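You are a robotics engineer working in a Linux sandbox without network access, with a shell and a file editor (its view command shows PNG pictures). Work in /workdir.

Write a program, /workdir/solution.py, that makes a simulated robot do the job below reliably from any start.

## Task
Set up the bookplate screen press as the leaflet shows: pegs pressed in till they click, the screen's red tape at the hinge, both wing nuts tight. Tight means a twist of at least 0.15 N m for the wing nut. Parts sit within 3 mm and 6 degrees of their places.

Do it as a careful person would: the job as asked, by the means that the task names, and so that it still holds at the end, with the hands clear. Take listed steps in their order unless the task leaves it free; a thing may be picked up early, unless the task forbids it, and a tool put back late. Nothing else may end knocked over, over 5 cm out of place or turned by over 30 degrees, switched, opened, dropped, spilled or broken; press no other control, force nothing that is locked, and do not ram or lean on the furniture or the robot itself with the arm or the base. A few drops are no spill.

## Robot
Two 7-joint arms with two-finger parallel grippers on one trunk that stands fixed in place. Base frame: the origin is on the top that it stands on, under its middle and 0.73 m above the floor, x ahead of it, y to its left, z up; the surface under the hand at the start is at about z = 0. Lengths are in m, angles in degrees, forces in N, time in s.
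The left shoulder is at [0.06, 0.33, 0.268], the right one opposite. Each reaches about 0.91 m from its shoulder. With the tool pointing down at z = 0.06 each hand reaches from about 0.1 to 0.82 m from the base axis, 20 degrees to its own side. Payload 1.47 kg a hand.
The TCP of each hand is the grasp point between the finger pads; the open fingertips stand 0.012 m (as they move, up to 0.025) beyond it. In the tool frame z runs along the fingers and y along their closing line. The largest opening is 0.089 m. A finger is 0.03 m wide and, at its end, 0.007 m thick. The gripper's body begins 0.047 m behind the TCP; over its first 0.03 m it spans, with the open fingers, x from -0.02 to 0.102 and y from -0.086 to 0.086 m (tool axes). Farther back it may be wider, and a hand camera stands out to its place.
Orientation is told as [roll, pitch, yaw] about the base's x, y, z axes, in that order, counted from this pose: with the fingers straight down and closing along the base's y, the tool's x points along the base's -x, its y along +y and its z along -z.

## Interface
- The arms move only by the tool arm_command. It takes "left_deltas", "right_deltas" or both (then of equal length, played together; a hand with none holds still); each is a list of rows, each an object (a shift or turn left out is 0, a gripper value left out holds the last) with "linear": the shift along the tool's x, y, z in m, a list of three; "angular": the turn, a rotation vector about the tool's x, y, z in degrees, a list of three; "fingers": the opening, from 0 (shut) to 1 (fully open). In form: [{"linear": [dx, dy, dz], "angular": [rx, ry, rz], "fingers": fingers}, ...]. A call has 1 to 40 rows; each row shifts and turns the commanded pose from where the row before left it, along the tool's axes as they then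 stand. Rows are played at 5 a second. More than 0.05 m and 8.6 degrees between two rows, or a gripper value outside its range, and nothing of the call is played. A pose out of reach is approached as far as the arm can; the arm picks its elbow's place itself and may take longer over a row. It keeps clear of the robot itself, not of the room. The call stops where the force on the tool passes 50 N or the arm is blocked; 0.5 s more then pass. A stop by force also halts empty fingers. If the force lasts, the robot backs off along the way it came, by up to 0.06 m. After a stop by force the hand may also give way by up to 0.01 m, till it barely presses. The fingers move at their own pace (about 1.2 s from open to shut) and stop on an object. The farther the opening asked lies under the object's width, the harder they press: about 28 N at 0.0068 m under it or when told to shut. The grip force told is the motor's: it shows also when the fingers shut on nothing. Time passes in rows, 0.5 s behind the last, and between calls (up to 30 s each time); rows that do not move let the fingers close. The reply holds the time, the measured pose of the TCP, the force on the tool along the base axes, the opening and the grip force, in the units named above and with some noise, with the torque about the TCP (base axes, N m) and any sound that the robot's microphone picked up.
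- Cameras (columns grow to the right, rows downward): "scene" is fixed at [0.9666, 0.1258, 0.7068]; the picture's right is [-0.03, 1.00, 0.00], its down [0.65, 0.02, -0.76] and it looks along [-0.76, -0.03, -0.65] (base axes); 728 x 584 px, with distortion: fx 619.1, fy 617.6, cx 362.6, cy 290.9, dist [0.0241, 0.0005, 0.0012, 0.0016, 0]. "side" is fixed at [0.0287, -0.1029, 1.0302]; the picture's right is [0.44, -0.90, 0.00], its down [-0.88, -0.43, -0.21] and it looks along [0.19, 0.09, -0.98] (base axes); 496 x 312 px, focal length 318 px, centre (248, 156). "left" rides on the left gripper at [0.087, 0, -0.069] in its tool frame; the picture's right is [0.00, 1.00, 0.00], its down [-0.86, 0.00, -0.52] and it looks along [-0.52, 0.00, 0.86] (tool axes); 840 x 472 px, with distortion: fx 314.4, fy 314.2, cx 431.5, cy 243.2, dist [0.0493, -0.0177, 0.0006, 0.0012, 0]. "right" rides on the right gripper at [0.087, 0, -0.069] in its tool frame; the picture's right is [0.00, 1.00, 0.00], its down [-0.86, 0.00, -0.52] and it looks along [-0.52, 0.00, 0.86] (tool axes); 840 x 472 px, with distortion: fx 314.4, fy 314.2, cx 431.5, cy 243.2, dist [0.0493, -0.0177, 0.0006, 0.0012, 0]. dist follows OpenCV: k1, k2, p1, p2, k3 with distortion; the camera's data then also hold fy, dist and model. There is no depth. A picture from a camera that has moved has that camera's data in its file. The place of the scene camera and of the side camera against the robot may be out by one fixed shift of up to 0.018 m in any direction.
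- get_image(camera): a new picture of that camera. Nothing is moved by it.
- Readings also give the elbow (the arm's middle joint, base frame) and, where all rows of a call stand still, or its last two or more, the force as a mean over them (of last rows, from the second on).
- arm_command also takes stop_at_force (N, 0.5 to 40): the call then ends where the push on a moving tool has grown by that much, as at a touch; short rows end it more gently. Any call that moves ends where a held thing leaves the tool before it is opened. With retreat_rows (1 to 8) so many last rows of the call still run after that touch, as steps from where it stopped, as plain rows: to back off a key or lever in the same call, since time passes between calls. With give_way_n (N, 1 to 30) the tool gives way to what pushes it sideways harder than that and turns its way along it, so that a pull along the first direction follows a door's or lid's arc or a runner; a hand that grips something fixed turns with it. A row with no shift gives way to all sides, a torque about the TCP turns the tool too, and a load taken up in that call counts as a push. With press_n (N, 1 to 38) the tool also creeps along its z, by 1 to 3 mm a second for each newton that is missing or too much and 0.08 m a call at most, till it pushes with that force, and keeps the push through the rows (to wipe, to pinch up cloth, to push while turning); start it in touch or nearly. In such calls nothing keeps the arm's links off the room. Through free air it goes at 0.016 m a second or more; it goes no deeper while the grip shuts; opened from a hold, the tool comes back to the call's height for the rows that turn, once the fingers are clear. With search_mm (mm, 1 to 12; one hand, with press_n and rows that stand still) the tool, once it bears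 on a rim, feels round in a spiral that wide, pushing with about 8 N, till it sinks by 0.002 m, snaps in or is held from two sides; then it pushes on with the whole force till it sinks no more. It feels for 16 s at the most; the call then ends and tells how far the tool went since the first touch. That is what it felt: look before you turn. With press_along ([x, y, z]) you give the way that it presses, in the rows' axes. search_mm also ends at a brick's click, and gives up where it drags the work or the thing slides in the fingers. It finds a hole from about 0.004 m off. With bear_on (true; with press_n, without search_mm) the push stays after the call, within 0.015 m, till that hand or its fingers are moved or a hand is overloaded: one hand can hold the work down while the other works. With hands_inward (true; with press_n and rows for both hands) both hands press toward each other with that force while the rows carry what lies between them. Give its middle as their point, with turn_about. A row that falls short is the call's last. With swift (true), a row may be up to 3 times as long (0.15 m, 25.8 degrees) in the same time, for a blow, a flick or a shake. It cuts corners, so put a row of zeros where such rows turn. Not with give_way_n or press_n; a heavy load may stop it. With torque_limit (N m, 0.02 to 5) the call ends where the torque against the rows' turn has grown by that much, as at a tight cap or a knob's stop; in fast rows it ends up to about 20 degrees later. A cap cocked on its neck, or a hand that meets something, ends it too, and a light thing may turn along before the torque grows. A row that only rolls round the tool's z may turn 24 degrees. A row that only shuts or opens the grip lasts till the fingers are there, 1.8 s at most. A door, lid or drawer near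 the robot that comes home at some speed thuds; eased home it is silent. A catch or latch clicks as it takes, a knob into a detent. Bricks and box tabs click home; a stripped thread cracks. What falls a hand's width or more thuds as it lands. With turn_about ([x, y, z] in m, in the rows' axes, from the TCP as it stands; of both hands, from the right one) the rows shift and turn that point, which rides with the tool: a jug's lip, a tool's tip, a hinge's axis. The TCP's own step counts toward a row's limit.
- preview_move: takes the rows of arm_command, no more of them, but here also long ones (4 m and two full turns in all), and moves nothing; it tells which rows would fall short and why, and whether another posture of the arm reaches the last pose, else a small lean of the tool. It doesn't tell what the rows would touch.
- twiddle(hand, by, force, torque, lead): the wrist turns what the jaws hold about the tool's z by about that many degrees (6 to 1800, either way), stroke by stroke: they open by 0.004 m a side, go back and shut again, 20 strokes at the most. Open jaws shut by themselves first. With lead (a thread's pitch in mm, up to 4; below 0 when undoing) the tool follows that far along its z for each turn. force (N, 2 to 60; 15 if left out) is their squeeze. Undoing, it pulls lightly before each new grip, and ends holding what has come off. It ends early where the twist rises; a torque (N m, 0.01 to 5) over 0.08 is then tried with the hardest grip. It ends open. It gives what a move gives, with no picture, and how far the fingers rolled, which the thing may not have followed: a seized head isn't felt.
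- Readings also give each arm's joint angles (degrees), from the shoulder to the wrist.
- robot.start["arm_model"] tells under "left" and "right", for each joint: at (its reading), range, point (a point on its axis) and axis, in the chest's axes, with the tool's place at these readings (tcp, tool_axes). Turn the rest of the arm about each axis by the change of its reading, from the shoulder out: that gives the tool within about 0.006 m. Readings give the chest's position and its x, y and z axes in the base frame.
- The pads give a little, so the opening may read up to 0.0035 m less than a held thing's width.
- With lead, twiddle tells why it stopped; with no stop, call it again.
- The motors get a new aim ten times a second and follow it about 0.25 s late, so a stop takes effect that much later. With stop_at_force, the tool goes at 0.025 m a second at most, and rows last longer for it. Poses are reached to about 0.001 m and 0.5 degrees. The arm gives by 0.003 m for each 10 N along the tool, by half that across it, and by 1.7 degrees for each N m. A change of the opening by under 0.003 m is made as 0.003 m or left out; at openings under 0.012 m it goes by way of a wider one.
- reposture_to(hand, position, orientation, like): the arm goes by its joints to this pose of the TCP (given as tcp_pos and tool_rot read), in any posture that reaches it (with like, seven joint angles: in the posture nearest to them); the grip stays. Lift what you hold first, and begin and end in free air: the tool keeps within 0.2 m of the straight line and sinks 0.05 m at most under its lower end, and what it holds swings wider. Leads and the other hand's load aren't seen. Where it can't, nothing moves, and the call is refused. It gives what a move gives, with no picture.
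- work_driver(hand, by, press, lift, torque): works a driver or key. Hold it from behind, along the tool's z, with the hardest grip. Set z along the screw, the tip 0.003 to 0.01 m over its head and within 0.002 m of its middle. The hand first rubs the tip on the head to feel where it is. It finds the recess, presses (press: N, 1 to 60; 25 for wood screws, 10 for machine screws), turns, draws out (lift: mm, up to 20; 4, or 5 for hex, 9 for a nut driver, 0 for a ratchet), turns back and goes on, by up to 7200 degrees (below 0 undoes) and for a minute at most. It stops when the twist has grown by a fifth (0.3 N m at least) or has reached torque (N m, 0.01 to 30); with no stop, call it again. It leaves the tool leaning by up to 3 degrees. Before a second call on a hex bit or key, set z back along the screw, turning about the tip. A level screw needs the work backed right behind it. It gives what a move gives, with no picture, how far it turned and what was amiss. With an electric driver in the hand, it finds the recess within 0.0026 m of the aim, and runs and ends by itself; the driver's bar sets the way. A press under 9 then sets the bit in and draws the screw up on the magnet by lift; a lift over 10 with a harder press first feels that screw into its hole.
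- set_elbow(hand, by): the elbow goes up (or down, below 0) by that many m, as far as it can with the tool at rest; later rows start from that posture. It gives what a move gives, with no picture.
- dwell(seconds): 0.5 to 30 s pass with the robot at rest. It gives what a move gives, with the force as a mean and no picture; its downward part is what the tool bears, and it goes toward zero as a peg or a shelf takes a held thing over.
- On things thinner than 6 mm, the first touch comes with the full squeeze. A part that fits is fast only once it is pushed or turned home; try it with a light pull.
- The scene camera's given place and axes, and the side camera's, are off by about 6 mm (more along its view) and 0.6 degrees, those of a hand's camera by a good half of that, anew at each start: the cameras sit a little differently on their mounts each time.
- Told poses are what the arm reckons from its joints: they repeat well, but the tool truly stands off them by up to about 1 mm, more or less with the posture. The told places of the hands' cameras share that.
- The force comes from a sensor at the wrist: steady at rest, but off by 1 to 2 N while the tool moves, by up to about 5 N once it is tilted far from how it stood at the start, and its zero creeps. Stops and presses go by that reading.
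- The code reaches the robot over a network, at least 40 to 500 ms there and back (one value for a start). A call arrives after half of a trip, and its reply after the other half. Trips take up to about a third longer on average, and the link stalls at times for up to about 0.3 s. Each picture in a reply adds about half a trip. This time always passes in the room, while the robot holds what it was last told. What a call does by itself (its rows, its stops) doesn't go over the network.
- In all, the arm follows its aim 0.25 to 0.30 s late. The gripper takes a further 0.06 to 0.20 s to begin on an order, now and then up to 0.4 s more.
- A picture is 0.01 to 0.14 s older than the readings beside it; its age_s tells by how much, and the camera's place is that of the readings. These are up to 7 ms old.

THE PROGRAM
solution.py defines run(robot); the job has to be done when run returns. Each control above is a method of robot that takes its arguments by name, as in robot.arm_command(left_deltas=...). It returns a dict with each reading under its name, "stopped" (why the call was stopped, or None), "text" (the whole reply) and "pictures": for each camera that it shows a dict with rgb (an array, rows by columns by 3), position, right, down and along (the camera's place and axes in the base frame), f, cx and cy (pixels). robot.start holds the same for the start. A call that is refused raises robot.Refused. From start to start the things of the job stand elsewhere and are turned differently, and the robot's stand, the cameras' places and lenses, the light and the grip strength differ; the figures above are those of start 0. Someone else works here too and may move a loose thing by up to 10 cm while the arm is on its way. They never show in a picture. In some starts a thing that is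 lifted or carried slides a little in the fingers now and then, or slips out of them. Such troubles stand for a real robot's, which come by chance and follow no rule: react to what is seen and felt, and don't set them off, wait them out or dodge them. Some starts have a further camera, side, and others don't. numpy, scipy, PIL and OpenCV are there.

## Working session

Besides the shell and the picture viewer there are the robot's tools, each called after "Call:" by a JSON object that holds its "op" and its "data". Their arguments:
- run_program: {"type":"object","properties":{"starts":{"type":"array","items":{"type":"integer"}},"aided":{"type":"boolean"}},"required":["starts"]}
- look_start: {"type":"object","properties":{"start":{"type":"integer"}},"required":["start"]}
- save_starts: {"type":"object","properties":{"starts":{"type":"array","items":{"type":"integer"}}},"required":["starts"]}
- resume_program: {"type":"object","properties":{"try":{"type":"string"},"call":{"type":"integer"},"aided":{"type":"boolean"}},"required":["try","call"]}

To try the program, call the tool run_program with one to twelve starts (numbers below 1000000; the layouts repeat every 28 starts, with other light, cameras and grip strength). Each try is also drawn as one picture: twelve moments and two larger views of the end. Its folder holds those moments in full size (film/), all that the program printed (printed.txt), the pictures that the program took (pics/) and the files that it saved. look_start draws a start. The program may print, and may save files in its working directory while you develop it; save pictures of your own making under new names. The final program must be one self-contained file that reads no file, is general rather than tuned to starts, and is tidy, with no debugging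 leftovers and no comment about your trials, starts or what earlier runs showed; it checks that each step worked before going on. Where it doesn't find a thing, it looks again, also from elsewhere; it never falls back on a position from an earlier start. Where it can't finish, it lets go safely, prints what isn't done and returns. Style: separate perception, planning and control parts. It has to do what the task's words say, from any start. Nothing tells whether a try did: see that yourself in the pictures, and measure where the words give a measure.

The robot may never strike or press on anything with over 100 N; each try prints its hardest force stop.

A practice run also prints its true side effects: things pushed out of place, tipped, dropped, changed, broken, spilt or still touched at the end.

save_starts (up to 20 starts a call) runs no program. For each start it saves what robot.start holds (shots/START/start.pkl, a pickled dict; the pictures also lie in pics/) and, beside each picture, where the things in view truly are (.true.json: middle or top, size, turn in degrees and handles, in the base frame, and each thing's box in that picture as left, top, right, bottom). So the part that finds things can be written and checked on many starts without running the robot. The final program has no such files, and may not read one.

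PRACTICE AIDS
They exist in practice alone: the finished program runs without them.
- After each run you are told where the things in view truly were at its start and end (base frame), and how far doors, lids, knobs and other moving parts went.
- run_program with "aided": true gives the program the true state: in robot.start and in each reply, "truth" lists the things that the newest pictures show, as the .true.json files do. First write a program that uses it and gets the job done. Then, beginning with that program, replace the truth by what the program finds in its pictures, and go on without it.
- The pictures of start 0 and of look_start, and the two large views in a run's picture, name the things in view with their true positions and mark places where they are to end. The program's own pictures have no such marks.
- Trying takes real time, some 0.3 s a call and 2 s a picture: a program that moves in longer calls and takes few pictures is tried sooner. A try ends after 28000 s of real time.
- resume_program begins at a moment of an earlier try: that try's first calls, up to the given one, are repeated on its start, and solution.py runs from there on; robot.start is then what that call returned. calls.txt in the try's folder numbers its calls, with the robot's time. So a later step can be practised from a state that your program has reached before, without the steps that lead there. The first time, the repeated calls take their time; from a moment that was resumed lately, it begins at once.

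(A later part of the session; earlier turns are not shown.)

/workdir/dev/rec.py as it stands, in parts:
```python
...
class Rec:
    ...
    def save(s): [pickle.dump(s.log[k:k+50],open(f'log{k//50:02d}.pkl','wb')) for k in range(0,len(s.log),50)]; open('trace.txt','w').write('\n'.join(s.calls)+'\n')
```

View /workdir/runs/045_start280/film.png

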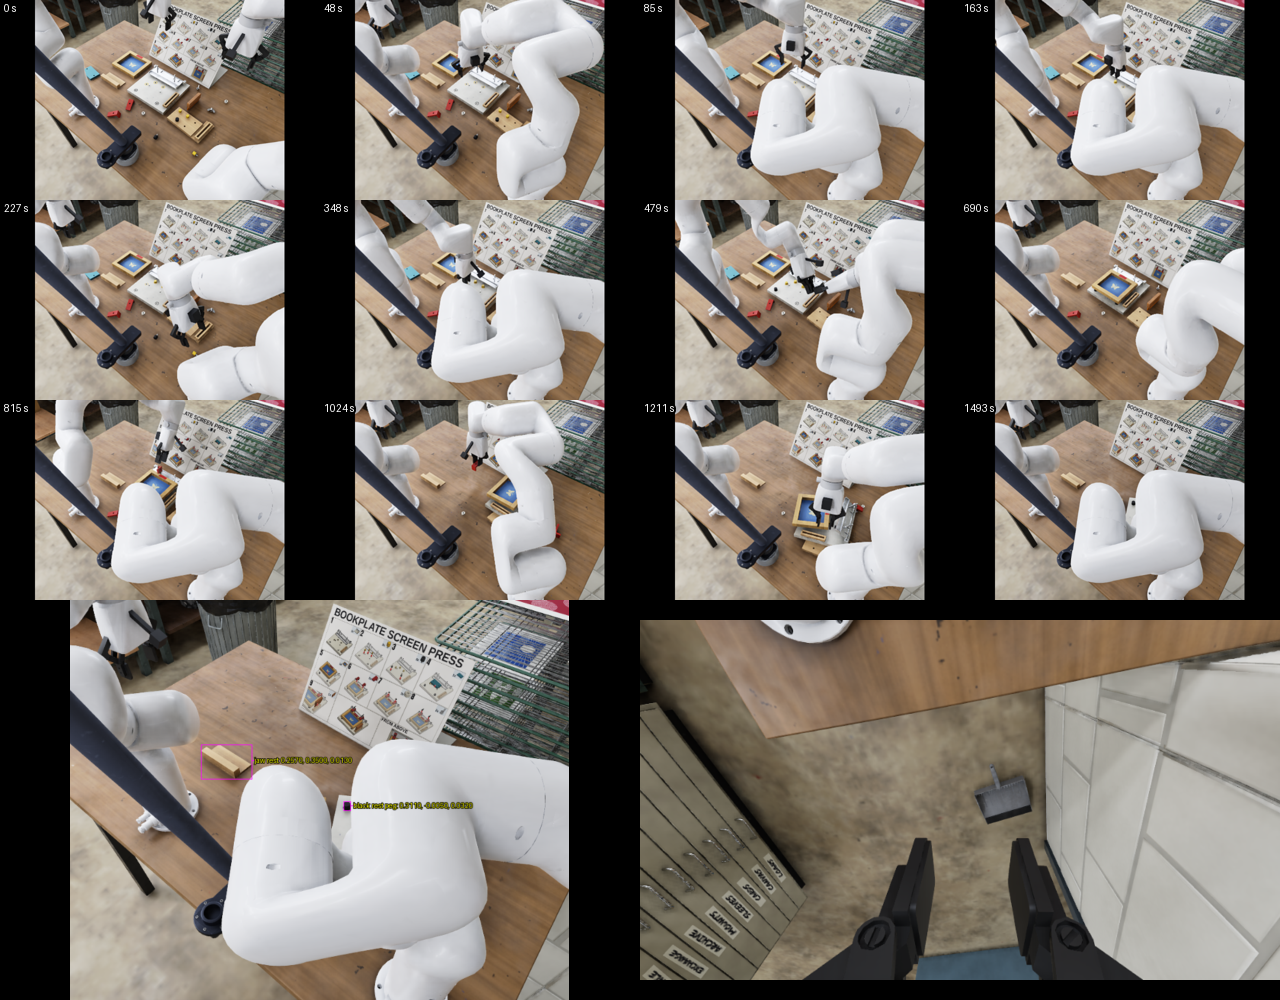

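```bash
cd /workdir && cp -r src old/src_ctx11a && ls runs/045_start280 && ls runs/045_start280/pics | wc -l && ls runs/045_start280/pics | grep png | tr '\n' ' ' | cut -c1-3000; head -c 600 runs/045_start280/calls.txt
```

```text
calls.txt
film
film.png
pics
printed.txt
solution.py
198
000_left.png 000_right.png 000_scene.png 000_side.png 016_left.png 024_right.png 028_right.png 031_right.png 039_right.png 042_right.png 046_right.png 049_right.png 053_right.png 063_left.png 066_left.png 070_left.png 076_left.png 080_left.png 083_left.png 087_left.png 091_left.png 097_left.png 110_left.png 137_left.png 145_left.png 158_left.png 184_left.png 197_right.png 227_right.png 239_left.png 249_right.png 260_right.png 265_left.png 268_left.png 271_left.png 286_left.png 312_left.png 322_right.png 335_right.png 361_right.png 373_left.png 386_left.png 391_right.png 394_right.png 397_right.png 414_right.png 439_right.png 448_left.png 462_left.png 465_left.png 485_left.png 488_left.png 494_left.png 506_left.png 509_left.png 513_left.png 537_left.png 540_left.png 552_right.png 587_right.png 592_right.png 603_right.png 606_right.png 616_right.png 621_right.png 625_right.png 629_right.png 632_right.png 638_right.png 642_right.png 653_left.png 660_left.png 679_right.png 684_right.png 701_right.png 727_right.png 733_right.png 755_right.png 758_right.png 773_right.png 788_right.png 799_left.png 812_left.png 828_left.png 832_left.png 842_right.png 860_right.png 866_right.png 875_left.png 880_left.png 885_left.png 897_right.png 903_right.png 908_right.png 921_left.png 926_left.png 935_right.png 942_right.png 948_right.png 
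1 1.6 s reposture_to
2 2.8 s reposture_to
3 4.2 s reposture_to
4 5.5 s reposture_to
5 6.9 s reposture_to
6 8.5 s reposture_to
7 10.1 s reposture_to
8 11.6 s reposture_to
9 13.0 s reposture_to
10 14.6 s reposture_to
11 16.2 s reposture_to
12 17.3 s dwell
13 17.4 s get_image
14 19.1 s reposture_to
15 20.6 s reposture_to
16 21.9 s reposture_to
17 23.3 s reposture_to
18 24.8 s reposture_to
19 25.9 s dwell
20 26.0 s get_image
21 27.7 s reposture_to
22 28.8 s dwell
23 29.0 s get_image
24 30.4 s reposture_to
25 31.5 s dwell
26 31.6 s get_image
27 33.0 s reposture_to
28 35.5 s reposture_to
29 38.0 s r
```

```bash
cd /workdir && cat src/40_control.py
```

```text
# ======================================================================================
# Control
# ======================================================================================

class Hand:
    """One arm with its gripper and camera. It keeps track of its aim, the commanded pose."""
    ROW_SHIFT, ROW_TURN, CALL_ROWS = 40 * MM, 8.0, 40
    HOP = 40.0
    STIFFNESS = 2 / MM
    TWIST_GIVE = 1.7
    TOUCH = 8.0

    def __init__(self, robot, side):
        self.robot, self.side, self.sign = robot, side, 1 if side == "left" else -1
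        self.kinematics, self.camera = Kinematics(robot.start, side), Camera()
        self.reply, self.load, self.tare, self.twist_tare = robot.start, None, np.zeros(3), 0.0
        self.aim = self.pose
        self.park = shift(0.2, self.sign * 0.52, 0.26) @ turn("z", self.sign * 100) @ DOWN
        self.parked_blocks = self.kinematics.blocks(self.kinematics.solve(self.park)[0][0],
                                                    self.park, MAX_OPENING, Kinematics.BERTH)

    # ---- Readings

    def _reading(self, name):
        return np.array(self.reply[f"{self.side}_{name}"], float)

    @property
    def pose(self):
        rotation = Rotation.from_euler("xyz", self._reading("tool_rot"), degrees=True).as_matrix()
        return rigid(rotation, self._reading("tcp_pos")) @ DOWN

    @property
    def joints(self):
        return self._reading("joint angles")

    @property
    def opening(self):
        return float(self._reading("grip_width"))

    @property
    def force(self):
        return self._reading("force") - self.tare

    @property
    def twist(self):
        return float(self._reading("moment")[2]) - self.twist_tare

    @property
    def clicked(self):
        return "snap" in str(self.reply.get("heard"))

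    def blocks(self, berth=0.0):
        return self.kinematics.blocks(self.joints, self.pose, self.opening, berth)

    def load_blocks(self):
        return self.load.kind.shape.blocks(self.pose @ self.load.pose) if self.load else []

    def holds(self, grasp):
        """Whether the fingers have stopped on a grasp's thing; with slack, it may have turned."""
        least = grasp.width / 3 if grasp.slack else max(grasp.width / 2, grasp.width - 4 * MM)
        return least < self.opening < grasp.width + grasp.slack + 2.5 * MM

    @property
    def has_lost_load(self):
        return self.opening < min(self.load.width / 2, 10 * MM)

    def check_load(self):
        if self.has_lost_load:
            raise Trouble(f"the {self.load.kind.name} slipped out of the fingers")

    # ---- Free moves

    def _send(self, rows, **options):
        self.reply = self.robot.arm_command(**{f"{self.side}_deltas": rows}, **options)

    def follow(self, poses, step=ROW_SHIFT, twist=ROW_TURN, **options):
        """Moves through some poses; tells whether nothing stopped the hand."""
        marks = [self.aim]
        for goal in poses:
            start, (distance, angle) = marks[-1], gap(marks[-1], goal)
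            count = max(1, int(np.ceil(max(distance / step, angle / twist) - 1e-6)))
            marks += [blend(start, goal, (k + 1) / count) for k in range(count)]
        rows = [dict(zip(("linear", "angular"), (part.tolist() for part in difference(a, b))))
                for a, b in zip(marks, marks[1:])]
        for first in range(0, len(rows), self.CALL_ROWS):
            self._send(rows[first:first + self.CALL_ROWS], **options)
            if self.reply["stopped"] or any("out of reach" in key for key in self.reply):
                self.aim = self.pose
                return False
        self.aim = poses[-1]
        return True

    def move(self, *poses, **options):
        """Moves through some poses, and makes sure of it."""
        if not self.follow(poses, **options):
            self._check_arrival(poses[-1])

    def _check_arrival(self, goal):
        if self.reply["stopped"]:
            if self.load:
                self.check_load()
            raise Trouble(f"the {self.side} hand was {self.reply['stopped']}")
        if not close(self.pose, goal, 4 * MM, 3):
            self.aim = self.pose
            raise Trouble(f"the {self.side} hand did not reach its goal")

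    def sweep(self, way, goal):
        """Goes along a way of postures to a goal pose, in short hops."""
        hops = np.vstack([np.linspace(a, b, int(Router.swing(a, b) / self.HOP) + 2)[1:]
                          for a, b in zip(way, way[1:])])
        poses = [*self.kinematics.forward(hops)[0][:-1], goal]
        for start, joints, pose in zip([way[0], *hops], hops, poses):
            self._hop(start, joints, pose)
        self.settle(1.5 * MM)

    def _hop(self, start, joints, pose):
        """Goes from one posture to another by the joints; in close quarters, by rows instead."""
        angles = Rotation.from_matrix((pose @ DOWN)[:3, :3]).as_euler("xyz", degrees=True)
        try:
            self.reply = self.robot.reposture_to(hand=self.side, position=pose[:3, 3].tolist(),
                                                 orientation=angles.tolist(), like=joints.tolist())
        except self.robot.Refused:
            self.move(*self.kinematics.forward(np.linspace(start, joints, 9)[1:-1])[0], pose)
        else:
            self.aim = self.pose if self.reply["stopped"] else pose
            self._check_arrival(pose)

    def settle(self, tolerance=0.8 * MM):
        """Corrects what the tool is off its aim in free air."""
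        goal = self.aim
        for _ in range(3):
            distance, angle = gap(self.pose, goal)
            if distance < tolerance and angle < 0.5:
                break
            self.aim = blend(goal, self.pose, 1.0 if distance > 1.5 * MM else 0.6)
            self.move(goal)
            self.aim = goal

    def grip(self, opening):
        if abs(opening - self.opening) > 1.5 * MM:
            self._send([{"fingers": float(np.clip(opening / MAX_OPENING, 0, 1))}])

    def rest(self):
        """Comes to rest in free air and takes what the wrist then bears as no force."""
        self.reply = self.robot.dwell(seconds=0.5)
        self.tare, self.twist_tare = self._reading("force"), self._reading("moment")[2]

    def look(self, others):
        self.rest()
        picture = self.robot.get_image(camera=self.side)["pictures"][self.side]
        return View(picture, self.pose, self.opening, self.camera,
                    [*others, *self.kinematics.column()])

    # ---- Moves that expect a touch

    def advance(self, goal):
        """Goes straight to a pose unless it touches something; returns how far it fell short."""
        if self.follow([goal], step=5 * MM, stop_at_force=self.TOUCH):
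            return 0.0
        return gap(self.pose, goal)[0]

    def take(self, tool, grasp, name):
        """Goes the last way to a tool pose and shuts the fingers on the thing there."""
        opening = self.opening
        self.move(backed(tool, min(STAND_OFF, gap(self.pose, tool)[0])))
        short = self.advance(backed(tool, 8 * MM))
        if not short:
            self.settle(1.0 * MM)
            short = self.advance(tool)
        if short > 2.5 * MM:
            raise Trouble(f"the fingers were held up on their way to the {name}")
        self.grip(0)
        if not self.holds(grasp):
            self.grip(opening)
            raise Trouble(f"the fingers did not close on the {name}")

    def let_go(self, opening):
        """Takes the push off what the fingers hold, opens them and rises clear."""
        self.load = None
        self.relax()
        self.grip(opening)
        self.move(raised(self.aim, 10 * MM), step=5 * MM)
        self.move(raised(self.aim, STAND_OFF - 10 * MM))

    def lower(self, goal, limit):
        """Steps down onto a pose till a force or a click stops it; returns its height over it.

        In free air the tool is kept over the goal; in touch it gives way to side forces, and goes
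        against the outward creep of an arm that pushes down.
        """
        inward = (self.kinematics.base - goal[:3, 3])[:2]
        inward /= np.linalg.norm(inward)
        for _ in range(70):
            force, miss = self.force, (goal - self.pose)[:3, 3]
            if force[2] > limit or miss[2] > 5 * MM:
                break
            if np.linalg.norm(force) < 1.2:
                drop, side = 2 * MM, 0.5 * miss[:2] * (np.linalg.norm(miss[:2]) > 0.4 * MM)
            else:
                drop, side = 1.2 * MM, 0.7 * force[:2] / self.STIFFNESS
                side += 0.5 * drop * inward * (force[2] > 2)
            self.move(shift(*side, -drop) @ self.aim)
            if self.clicked:
                break
        return self.pose[2, 3] - goal[2, 3]

    def relax(self, push=1.0):
        """Gives way till only a light push downward is left."""
        for _ in range(4):
            excess = self.force - (0, 0, push)
            if np.linalg.norm(excess * (0.5, 0.5, 1)) < 1.8:
                break
            drift = self.pose[:3, 3] - self.aim[:3, 3]
            share = 1 - push / max(push, self.force[2])
            step = share * drift if self.force[2] > 5 else excess * (0.2 * MM, 0.2 * MM, 0.4 * MM)
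            self.move(shift(*step) @ self.aim)

    def slide(self, direction, limit):
        """Slides a held part by small steps till it meets a force; tells whether it did."""
        self.relax()
        for _ in range(14):
            self.move(shift(*0.6 * MM * direction) @ self.aim)
            if -self.force @ direction > limit:
                return True
        return False

    def roll(self, angle, lead, torque):
        """Turns a nut along its thread; tells whether it met the torque on the way."""
        self.follow([self.aim @ shift(z=lead * part / 360) @ turn("z", part)
                     for part in (angle / 2, angle)], twist=18, torque_limit=torque)
        if self.reply["stopped"] and "torque" not in self.reply["stopped"]:
            raise Trouble(f"the {self.side} hand was stopped ({self.reply['stopped']})")
        return bool(self.reply["stopped"])

    def regrip(self, angle, opening):
        """Opens the fingers, rolls by an angle and shuts them again."""
        self.relax()
        self.grip(opening)
        self.move(self.aim @ turn("z", angle / 2), self.aim @ turn("z", angle), twist=23)
        self.grip(0)

    def wrench(self, angle, torque):
        """Turns a nut on by small steps, up to an angle; tells whether it took the torque."""
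        for _ in range(int(angle / 4)):
            if self.twist < torque:
                self.move(self.aim @ turn("z", 4))
        twist = self.twist
        self.move(self.aim @ turn("z", -self.TWIST_GIVE * twist))
        return twist >= torque


class Rig:
    """Both arms among the things on the bench; while one works, the other is parked."""

    def __init__(self, robot):
        self.hands = {side: Hand(robot, side) for side in ("left", "right")}
        self.bench = Bench(min(-0.42, self.hands["right"].pose[1, 3] - 0.14))
        self.shunned = []

    def other(self, hand):
        return self.hands["right" if hand.side == "left" else "left"]

    def surroundings(self, but=None):
        return self.bench.blocks(but) + self.bench.walls + [TABLE]

    def planner(self, hand, but=None, also=()):
        blocks = [*self.surroundings(but), *self.other(hand).parked_blocks, *also]
        return Planner(hand.side, hand.kinematics, blocks, self.shunned)

    def planners(self, but=None, also=()):
        return [self.planner(hand, but, also) for hand in self.hands.values()]

    @contextmanager
    def risking(self, tool):
        """Shuns a tool pose from now on if what is done with it fails."""
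        self.shunned.append(tool)
        yield
        self.shunned.pop()

    def handiest(self, plans):
        """The cheapest of some plans if the way there is counted, too."""
        return min(filter(None, plans), default=None,
                   key=lambda plan: plan.cost + gap(self.hands[plan.side].pose, plan.tool)[0])

    def move(self, hand, goal, joints=None):
        """Brings a hand to a pose by a clear way, with the other hand staying where it is."""
        other = self.other(hand)
        blocks = self.surroundings() + other.blocks(Kinematics.BERTH) + other.load_blocks()
        points = np.vstack([*hand_skin(round(hand.opening, 3), coarse=True),
                            *([load_skin(hand.load)] if hand.load else [])])
        posture = hand.kinematics.solve(goal, joints)[0][0]
        way = Router(hand.kinematics, blocks, points, hand.joints, posture).route()
        if way is None:
            raise Trouble(f"there is no clear way for the {hand.side} hand")
        hand.sweep(way, goal)

    def park(self, hand):
        if gap(hand.pose, hand.park)[0] > 10 * MM:
            self.move(hand, hand.park)

    def travel(self, hand, goal, joints=None):
        self.park(self.other(hand))
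        self.move(hand, goal, joints)

    def look(self, hand):
        return hand.look(self.other(hand).blocks())

    def approach(self, plan):
        """Brings the opened fingers before a planned grasp; returns the picture from there."""
        hand = self.hands[plan.side]
        with self.risking(plan.tool):
            self.travel(hand, backed(plan.tool, STAND_OFF), plan.joints)
        hand.grip(plan.opening)
        return self.look(hand)

    def measure_load(self, hand, height_known=False):
        """Measures how a hand holds its load; returns the picture.

        If the load seems to have slid, it is seen once more against another background.
        """
        views = [self.look(hand)]
        hand.check_load()
        pose = fit_load(views, hand.load, height_known)
        if not close(pose, hand.load.pose, 2.5 * MM, 4):
            aim = hand.aim
            hand.advance(raised(aim, 20 * MM))
            views.append(self.look(hand))
            hand.move(aim)
            pose = fit_load(views, hand.load, height_known)
        hand.load.pose = pose
        return views[0]

    def view_of(self, target, distance, yaw, lean, hands=None):
        """A picture of a point from about the given direction, or None if no hand can take it."""
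        hands = hands or [hand for hand in self.hands.values() if not hand.load]
        plan = self.handiest([self.planner(hand).sight(target, distance, yaw, lean)
                              for hand in hands])
        if plan is None:
            return None
        hand = self.hands[plan.side]
        with self.risking(plan.tool):
            self.travel(hand, plan.tool, plan.joints)
        return self.look(hand)
```

```bash
cd /workdir && sed -n '500,900p' runs/045_start280/calls.txt | awk '{printf "%s:%s:%s ", $1,$2,substr($4,1,3)}' | cut -c1-6000; ls dev; cat > /tmp/mont.py <<'E'
import sys
from PIL import Image, ImageDraw
d=sys.argv[1]; names=sys.argv[3:]
W,H=560,315
cols=3
im=Image.new('RGB',(W*cols,H*((len(names)+cols-1)//cols)))
for i,n in enumerate(names):
    import glob
    f=glob.glob(f'{d}/pics/{n}_*.png')[0]
    p=Image.open(f).convert('RGB').resize((W,H)); ImageDraw.Draw(p).text((4,4),f.split('/')[-1],fill=(255,255,0))
    im.paste(p,(W*(i%cols),H*(i//cols)))
im.save(sys.argv[2])
E
python3 /tmp/mont.py runs/045_start280 /tmp/m.png 587 592 603 606 616 621 625 629 632 638 642 653
```

```text
500:646.2:rep 501:648.0:rep 502:649.2:rep 503:650.5:arm 504:651.6:dwe 505:651.7:get 506:654.5:arm 507:656.8:arm 508:657.8:arm 509:659.2:arm 510:660.7:arm 511:661.5:arm 512:663.5:arm 513:664.7:dwe 514:665.5:arm 515:666.4:arm 516:668.9:rep 517:671.1:rep 518:673.3:rep 519:674.4:rep 520:675.5:dwe 521:677.3:arm 522:678.1:arm 523:679.0:arm 524:679.8:arm 525:680.7:arm 526:681.5:arm 527:682.4:arm 528:683.2:arm 529:684.0:arm 530:684.9:arm 531:685.7:arm 532:686.6:arm 533:687.8:arm 534:688.9:arm 535:689.7:arm 536:690.9:dwe 537:691.0:get 538:695.0:rep 539:697.6:rep 540:698.6:rep 541:699.7:dwe 542:699.9:get 543:702.3:arm 544:704.5:arm 545:705.6:arm 546:706.8:arm 547:708.2:arm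 548:709.1:arm 549:710.2:rep 550:712.9:rep 551:715.6:rep 552:716.7:dwe 553:716.9:get 554:718.8:arm 555:720.0:dwe 556:720.1:get 557:721.1:arm 558:722.5:arm 559:723.4:arm 560:724.4:arm 561:725.5:dwe 562:727.2:arm 563:728.9:arm 564:730.0:dwe 565:730.1:get 566:733.1:rep 567:735.7:rep 568:738.3:rep 569:739.4:dwe 570:739.6:get 571:742.5:arm 572:744.3:rep 573:745.5:dwe 574:745.6:get 575:753.9:rep 576:756.1:rep 577:757.2:dwe 578:757.4:get 579:763.9:rep 580:765.0:dwe 581:765.1:get 582:769.8:arm 583:772.7:rep 584:775.5:rep 585:776.6:dwe 586:776.7:get 587:785.7:rep 588:787.9:rep 589:789.0:dwe 590:789.2:get 591:794.7:rep 592:796.8:rep 593:798.3:rep 594:800.3:rep 595:801.5:rep 596:803.0:rep 597:804.5:rep 598:806.7:rep 599:808.8:arm 600:809.9:dwe 601:810.0:get 602:815.0:rep 603:817.8:rep 604:818.7:rep 605:819.5:arm 606:820.6:dwe 607:820.8:get 608:824.1:arm 609:824.9:arm 610:827.0:arm 611:828.1:arm 612:833.7:arm 613:835.2:arm 614:836.6:arm 615:838.3:arm 616:839.3:arm 617:840.2:arm 618:842.6:arm 619:845.6:rep 620:847.9:rep 621:850.3:rep 622:851.7:rep 623:853.1:rep 624:854.5:arm 625:855.6:dwe 626:855.8:get 627:871.0:rep 628:872.4:arm 629:873.5:dwe 630:873.6:get 631:876.6:arm 632:878.9:arm 633:879.9:arm 634:885.5:arm 635:887.0:arm 636:888.4:arm 637:889.2:arm 638:890.1:arm 639:890.9:arm 640:892.4:arm 641:893.5:arm 642:894.5:arm 643:896.9:arm 644:899.0:rep 645:901.1:rep 646:902.2:dwe 647:902.3:get 648:905.6:arm 649:907.9:arm 650:908.9:arm 651:910.4:arm 652:911.8:arm 653:913.0:dwe 654:914.1:arm 655:915.2:arm 656:916.4:rep 657:917.6:dwe 658:919.6:arm 659:922.1:rep 660:923.2:dwe 661:925.3:arm 662:927.4:rep 663:928.3:rep 664:929.5:dwe 665:931.5:arm 666:933.3:arm 667:934.6:arm 668:935.6:arm 669:936.5:arm 670:939.3:rep 671:940.5:dwe 672:940.6:get 673:945.0:rep 674:947.0:rep 675:948.5:rep 676:950.5:arm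 677:951.7:dwe 678:951.8:get 679:955.0:arm 680:957.3:arm 681:958.3:arm 682:959.8:arm 683:961.2:arm 684:962.2:arm 685:964.9:rep 686:967.0:rep 687:968.6:arm 688:969.4:arm 689:970.5:dwe 690:972.4:arm 691:973.3:arm 692:974.1:arm 693:974.9:arm 694:975.8:arm 695:976.8:arm 696:977.9:arm 697:978.8:arm 698:980.0:dwe 699:980.1:get 700:989.1:rep 701:990.3:dwe 702:990.4:get 703:999.2:arm 704:1001.5:arm 705:1002.3:arm 706:1003.2:arm 707:1004.0:arm 708:1005.0:arm 709:1006.5:arm 710:1007.9:arm 711:1008.8:arm 712:1010.3:rep 713:1012.8:rep 714:1015.3:rep 715:1016.6:rep 716:1017.7:dwe 717:1017.8:get 718:1023.6:dwe 719:1025.7:arm 720:1028.6:rep 721:1031.2:rep 722:1032.3:rep 723:1033.4:dwe 724:1035.3:arm 725:1036.1:arm 726:1037.0:arm 727:1038.2:arm 728:1039.3:arm 729:1040.1:arm 730:1041.2:dwe 731:1041.3:get 732:1049.4:rep 733:1051.5:rep 734:1053.5:rep 735:1055.2:rep 736:1056.9:rep 737:1058.7:rep 738:1060.5:rep 739:1061.5:rep 740:1062.8:arm 741:1063.9:dwe 742:1064.1:get 743:1072.0:arm 744:1074.2:arm 745:1075.3:arm 746:1076.8:arm 747:1078.2:arm 748:1079.0:arm 749:1080.2:rep 750:1082.3:rep 751:1084.0:rep 752:1085.7:rep 753:1086.8:dwe 754:1087.0:get 755:1092.5:dwe 756:1094.6:arm 757:1097.1:rep 758:1099.4:rep 759:1100.4:rep 760:1101.5:dwe 761:1103.4:arm 762:1104.2:arm 763:1105.0:arm 764:1105.9:arm 765:1106.7:arm 766:1108.0:arm 767:1109.0:arm 768:1110.6:arm 769:1111.8:dwe 770:1111.9:get 771:1124.0:rep 772:1129.0:rep 773:1130.1:dwe 774:1130.2:get 775:1141.1:rep 776:1143.6:rep 777:1146.2:rep 778:1148.0:rep 779:1149.9:rep 780:1151.8:rep 781:1152.9:rep 782:1154.0:dwe 783:1154.1:get 784:1166.0:rep 785:1167.8:rep 786:1169.6:rep 787:1171.3:rep 788:1173.1:rep 789:1175.5:rep 790:1177.1:rep 791:1178.1:rep 792:1181.3:arm 793:1183.8:rep 794:1186.1:rep 795:1187.7:rep 796:1189.5:rep 797:1191.5:rep 798:1193.3:rep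 799:1194.4:rep 800:1195.5:dwe 801:1195.7:get 802:1210.8:rep 803:1213.2:rep 804:1215.6:rep 805:1216.7:dwe 806:1216.8:get 807:1225.5:rep 808:1227.2:rep 809:1228.6:rep 810:1231.9:rep 811:1234.4:rep 812:1237.7:rep 813:1238.6:rep 814:1239.8:dwe 815:1240.0:get 816:1252.0:rep 817:1255.2:rep 818:1256.2:rep 819:1257.3:dwe 820:1257.4:get 821:1273.0:rep 822:1275.4:rep 823:1276.5:dwe 824:1276.7:get 825:1298.7:rep 826:1301.4:rep 827:1303.2:rep 828:1304.8:rep 829:1306.3:rep 830:1307.7:rep 831:1309.1:rep 832:1310.5:rep 833:1311.9:rep 834:1313.0:rep 835:1314.1:dwe 836:1314.3:get 837:1330.2:rep 838:1331.7:rep 839:1333.3:rep 840:1334.5:rep 841:1335.6:dwe 842:1335.7:get 843:1352.8:rep 844:1356.1:rep 845:1357.2:dwe 846:1357.3:get 847:1368.4:rep 848:1370.9:rep 849:1373.3:rep 850:1375.6:rep 851:1377.0:rep 852:1379.2:rep 853:1380.7:rep 854:1381.9:rep 855:1384.3:arm 856:1387.0:rep 857:1388.4:arm 858:1389.5:dwe 859:1389.7:get 860:1408.5:rep 861:1410.8:rep 862:1413.3:rep 863:1414.4:dwe 864:1414.6:get 865:1428.6:rep 866:1431.2:rep 867:1433.7:rep 868:1435.1:rep 869:1437.6:rep 870:1440.1:rep 871:1441.2:dwe 872:1441.3:get 873:1449.5:arm 874:1451.7:arm 875:1454.1:arm 876:1457.0:rep 877:1459.5:rep 878:1460.7:dwe 879:1460.8:get 880:1467.7:arm 881:1470.0:arm 882:1472.5:arm 883:1473.9:rep 884:1475.0:dwe 885:1475.1:get 886:1483.5:arm 887:1486.1:arm 888:1488.6:arm 889:1490.0:rep 890:1491.5:rep 891:1493.0:rep 
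build.sh
cal.pkl
cal0.py
collect.py
corr0.pkl
ctx.sh
dims.py
e1.py
e2.py
ed.py
fits.pkl
inject.py
last.sh
lib.py
lib2.py
lib3.py
lint.py
mk.sh
nt.sh
rec.py
showfits.py
spy.py
t_berth.py
t_end.py
t_false.py
t_find.py
t_flip.py
t_hop.py
t_insp.py
t_insp2.py
t_low.py
t_lying.py
t_plan.py
t_prev.py
t_prev2.py
t_prev3.py
t_prev4.py
t_reach.py
t_route.py
t_survey.py
t_why.py
tr.sh
truth.py
vis.py
world.py
xlib.py
xp.py
```

View /tmp/m.png

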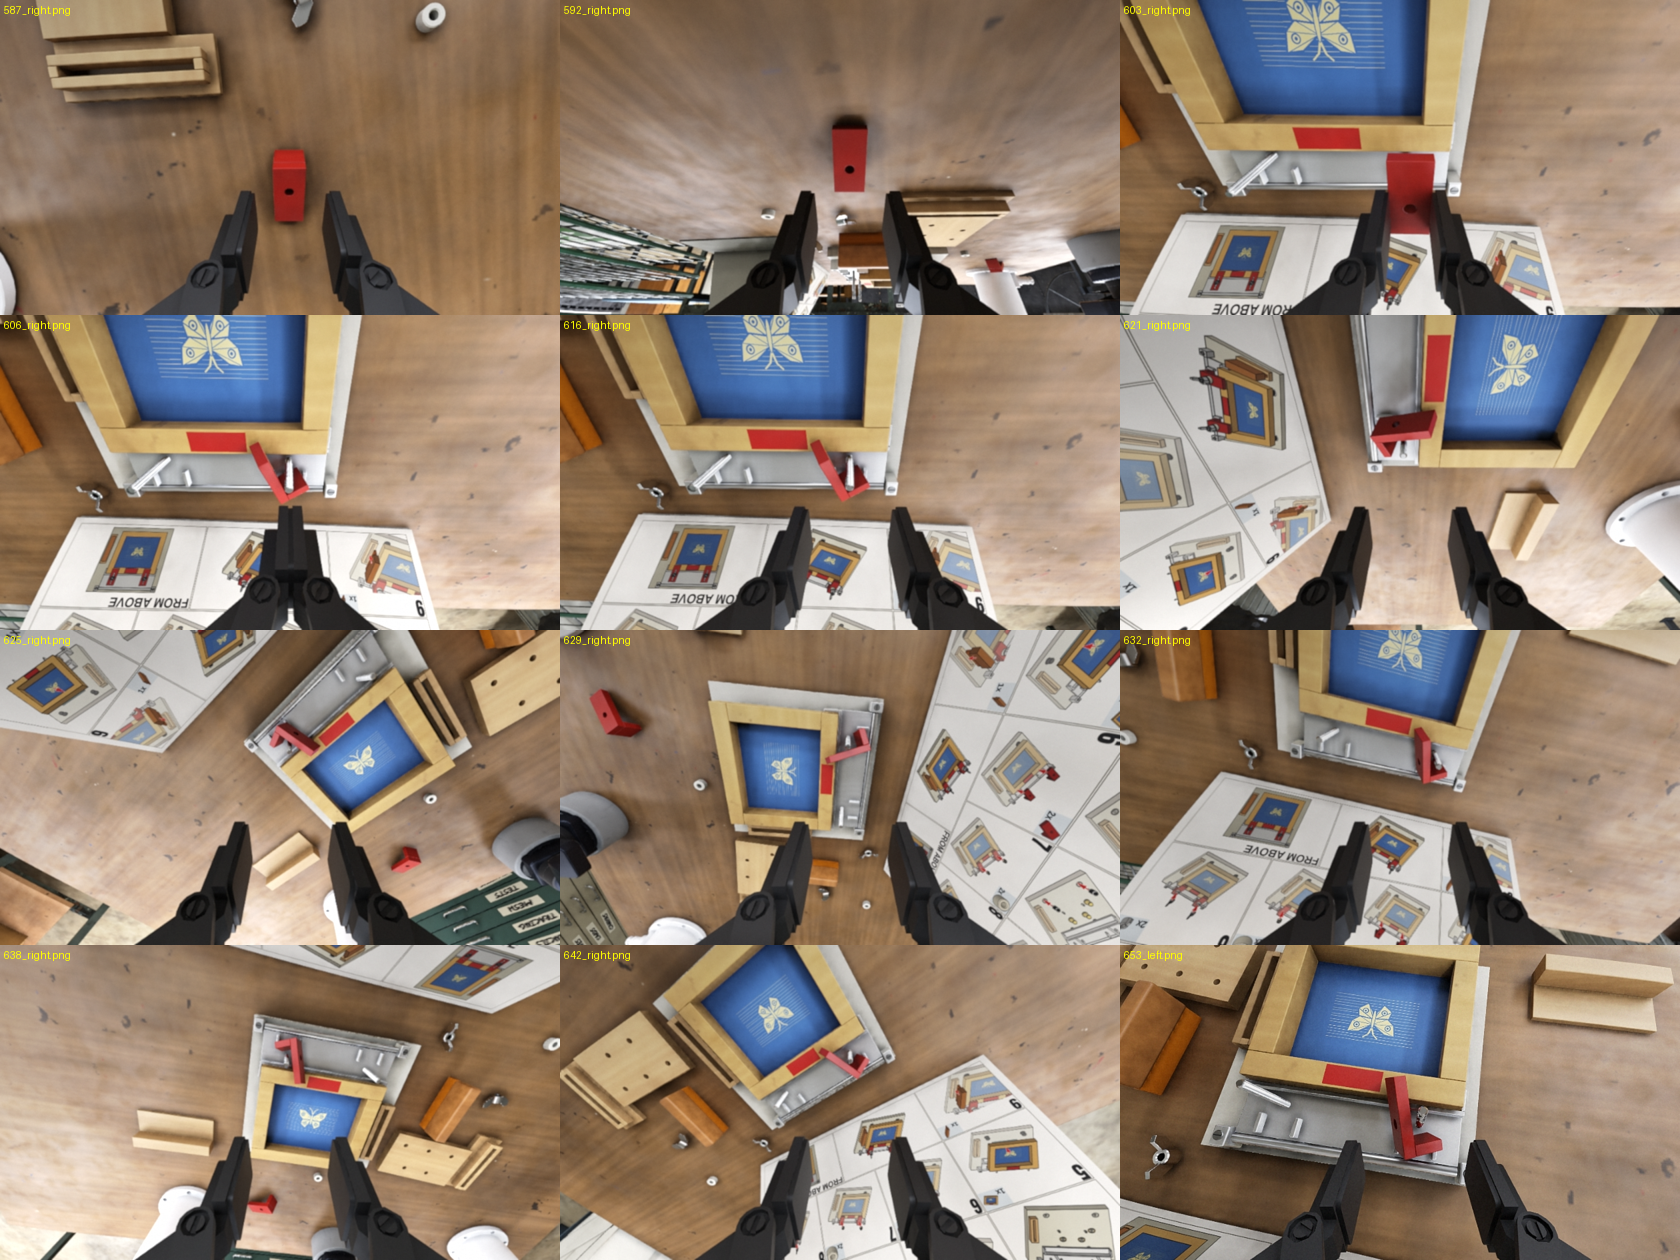

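```bash
cd /workdir && python3 /tmp/mont.py runs/045_start280 /tmp/m.png 660 679 684 701 727 733 755 758 773
```

```text
(no output)
```

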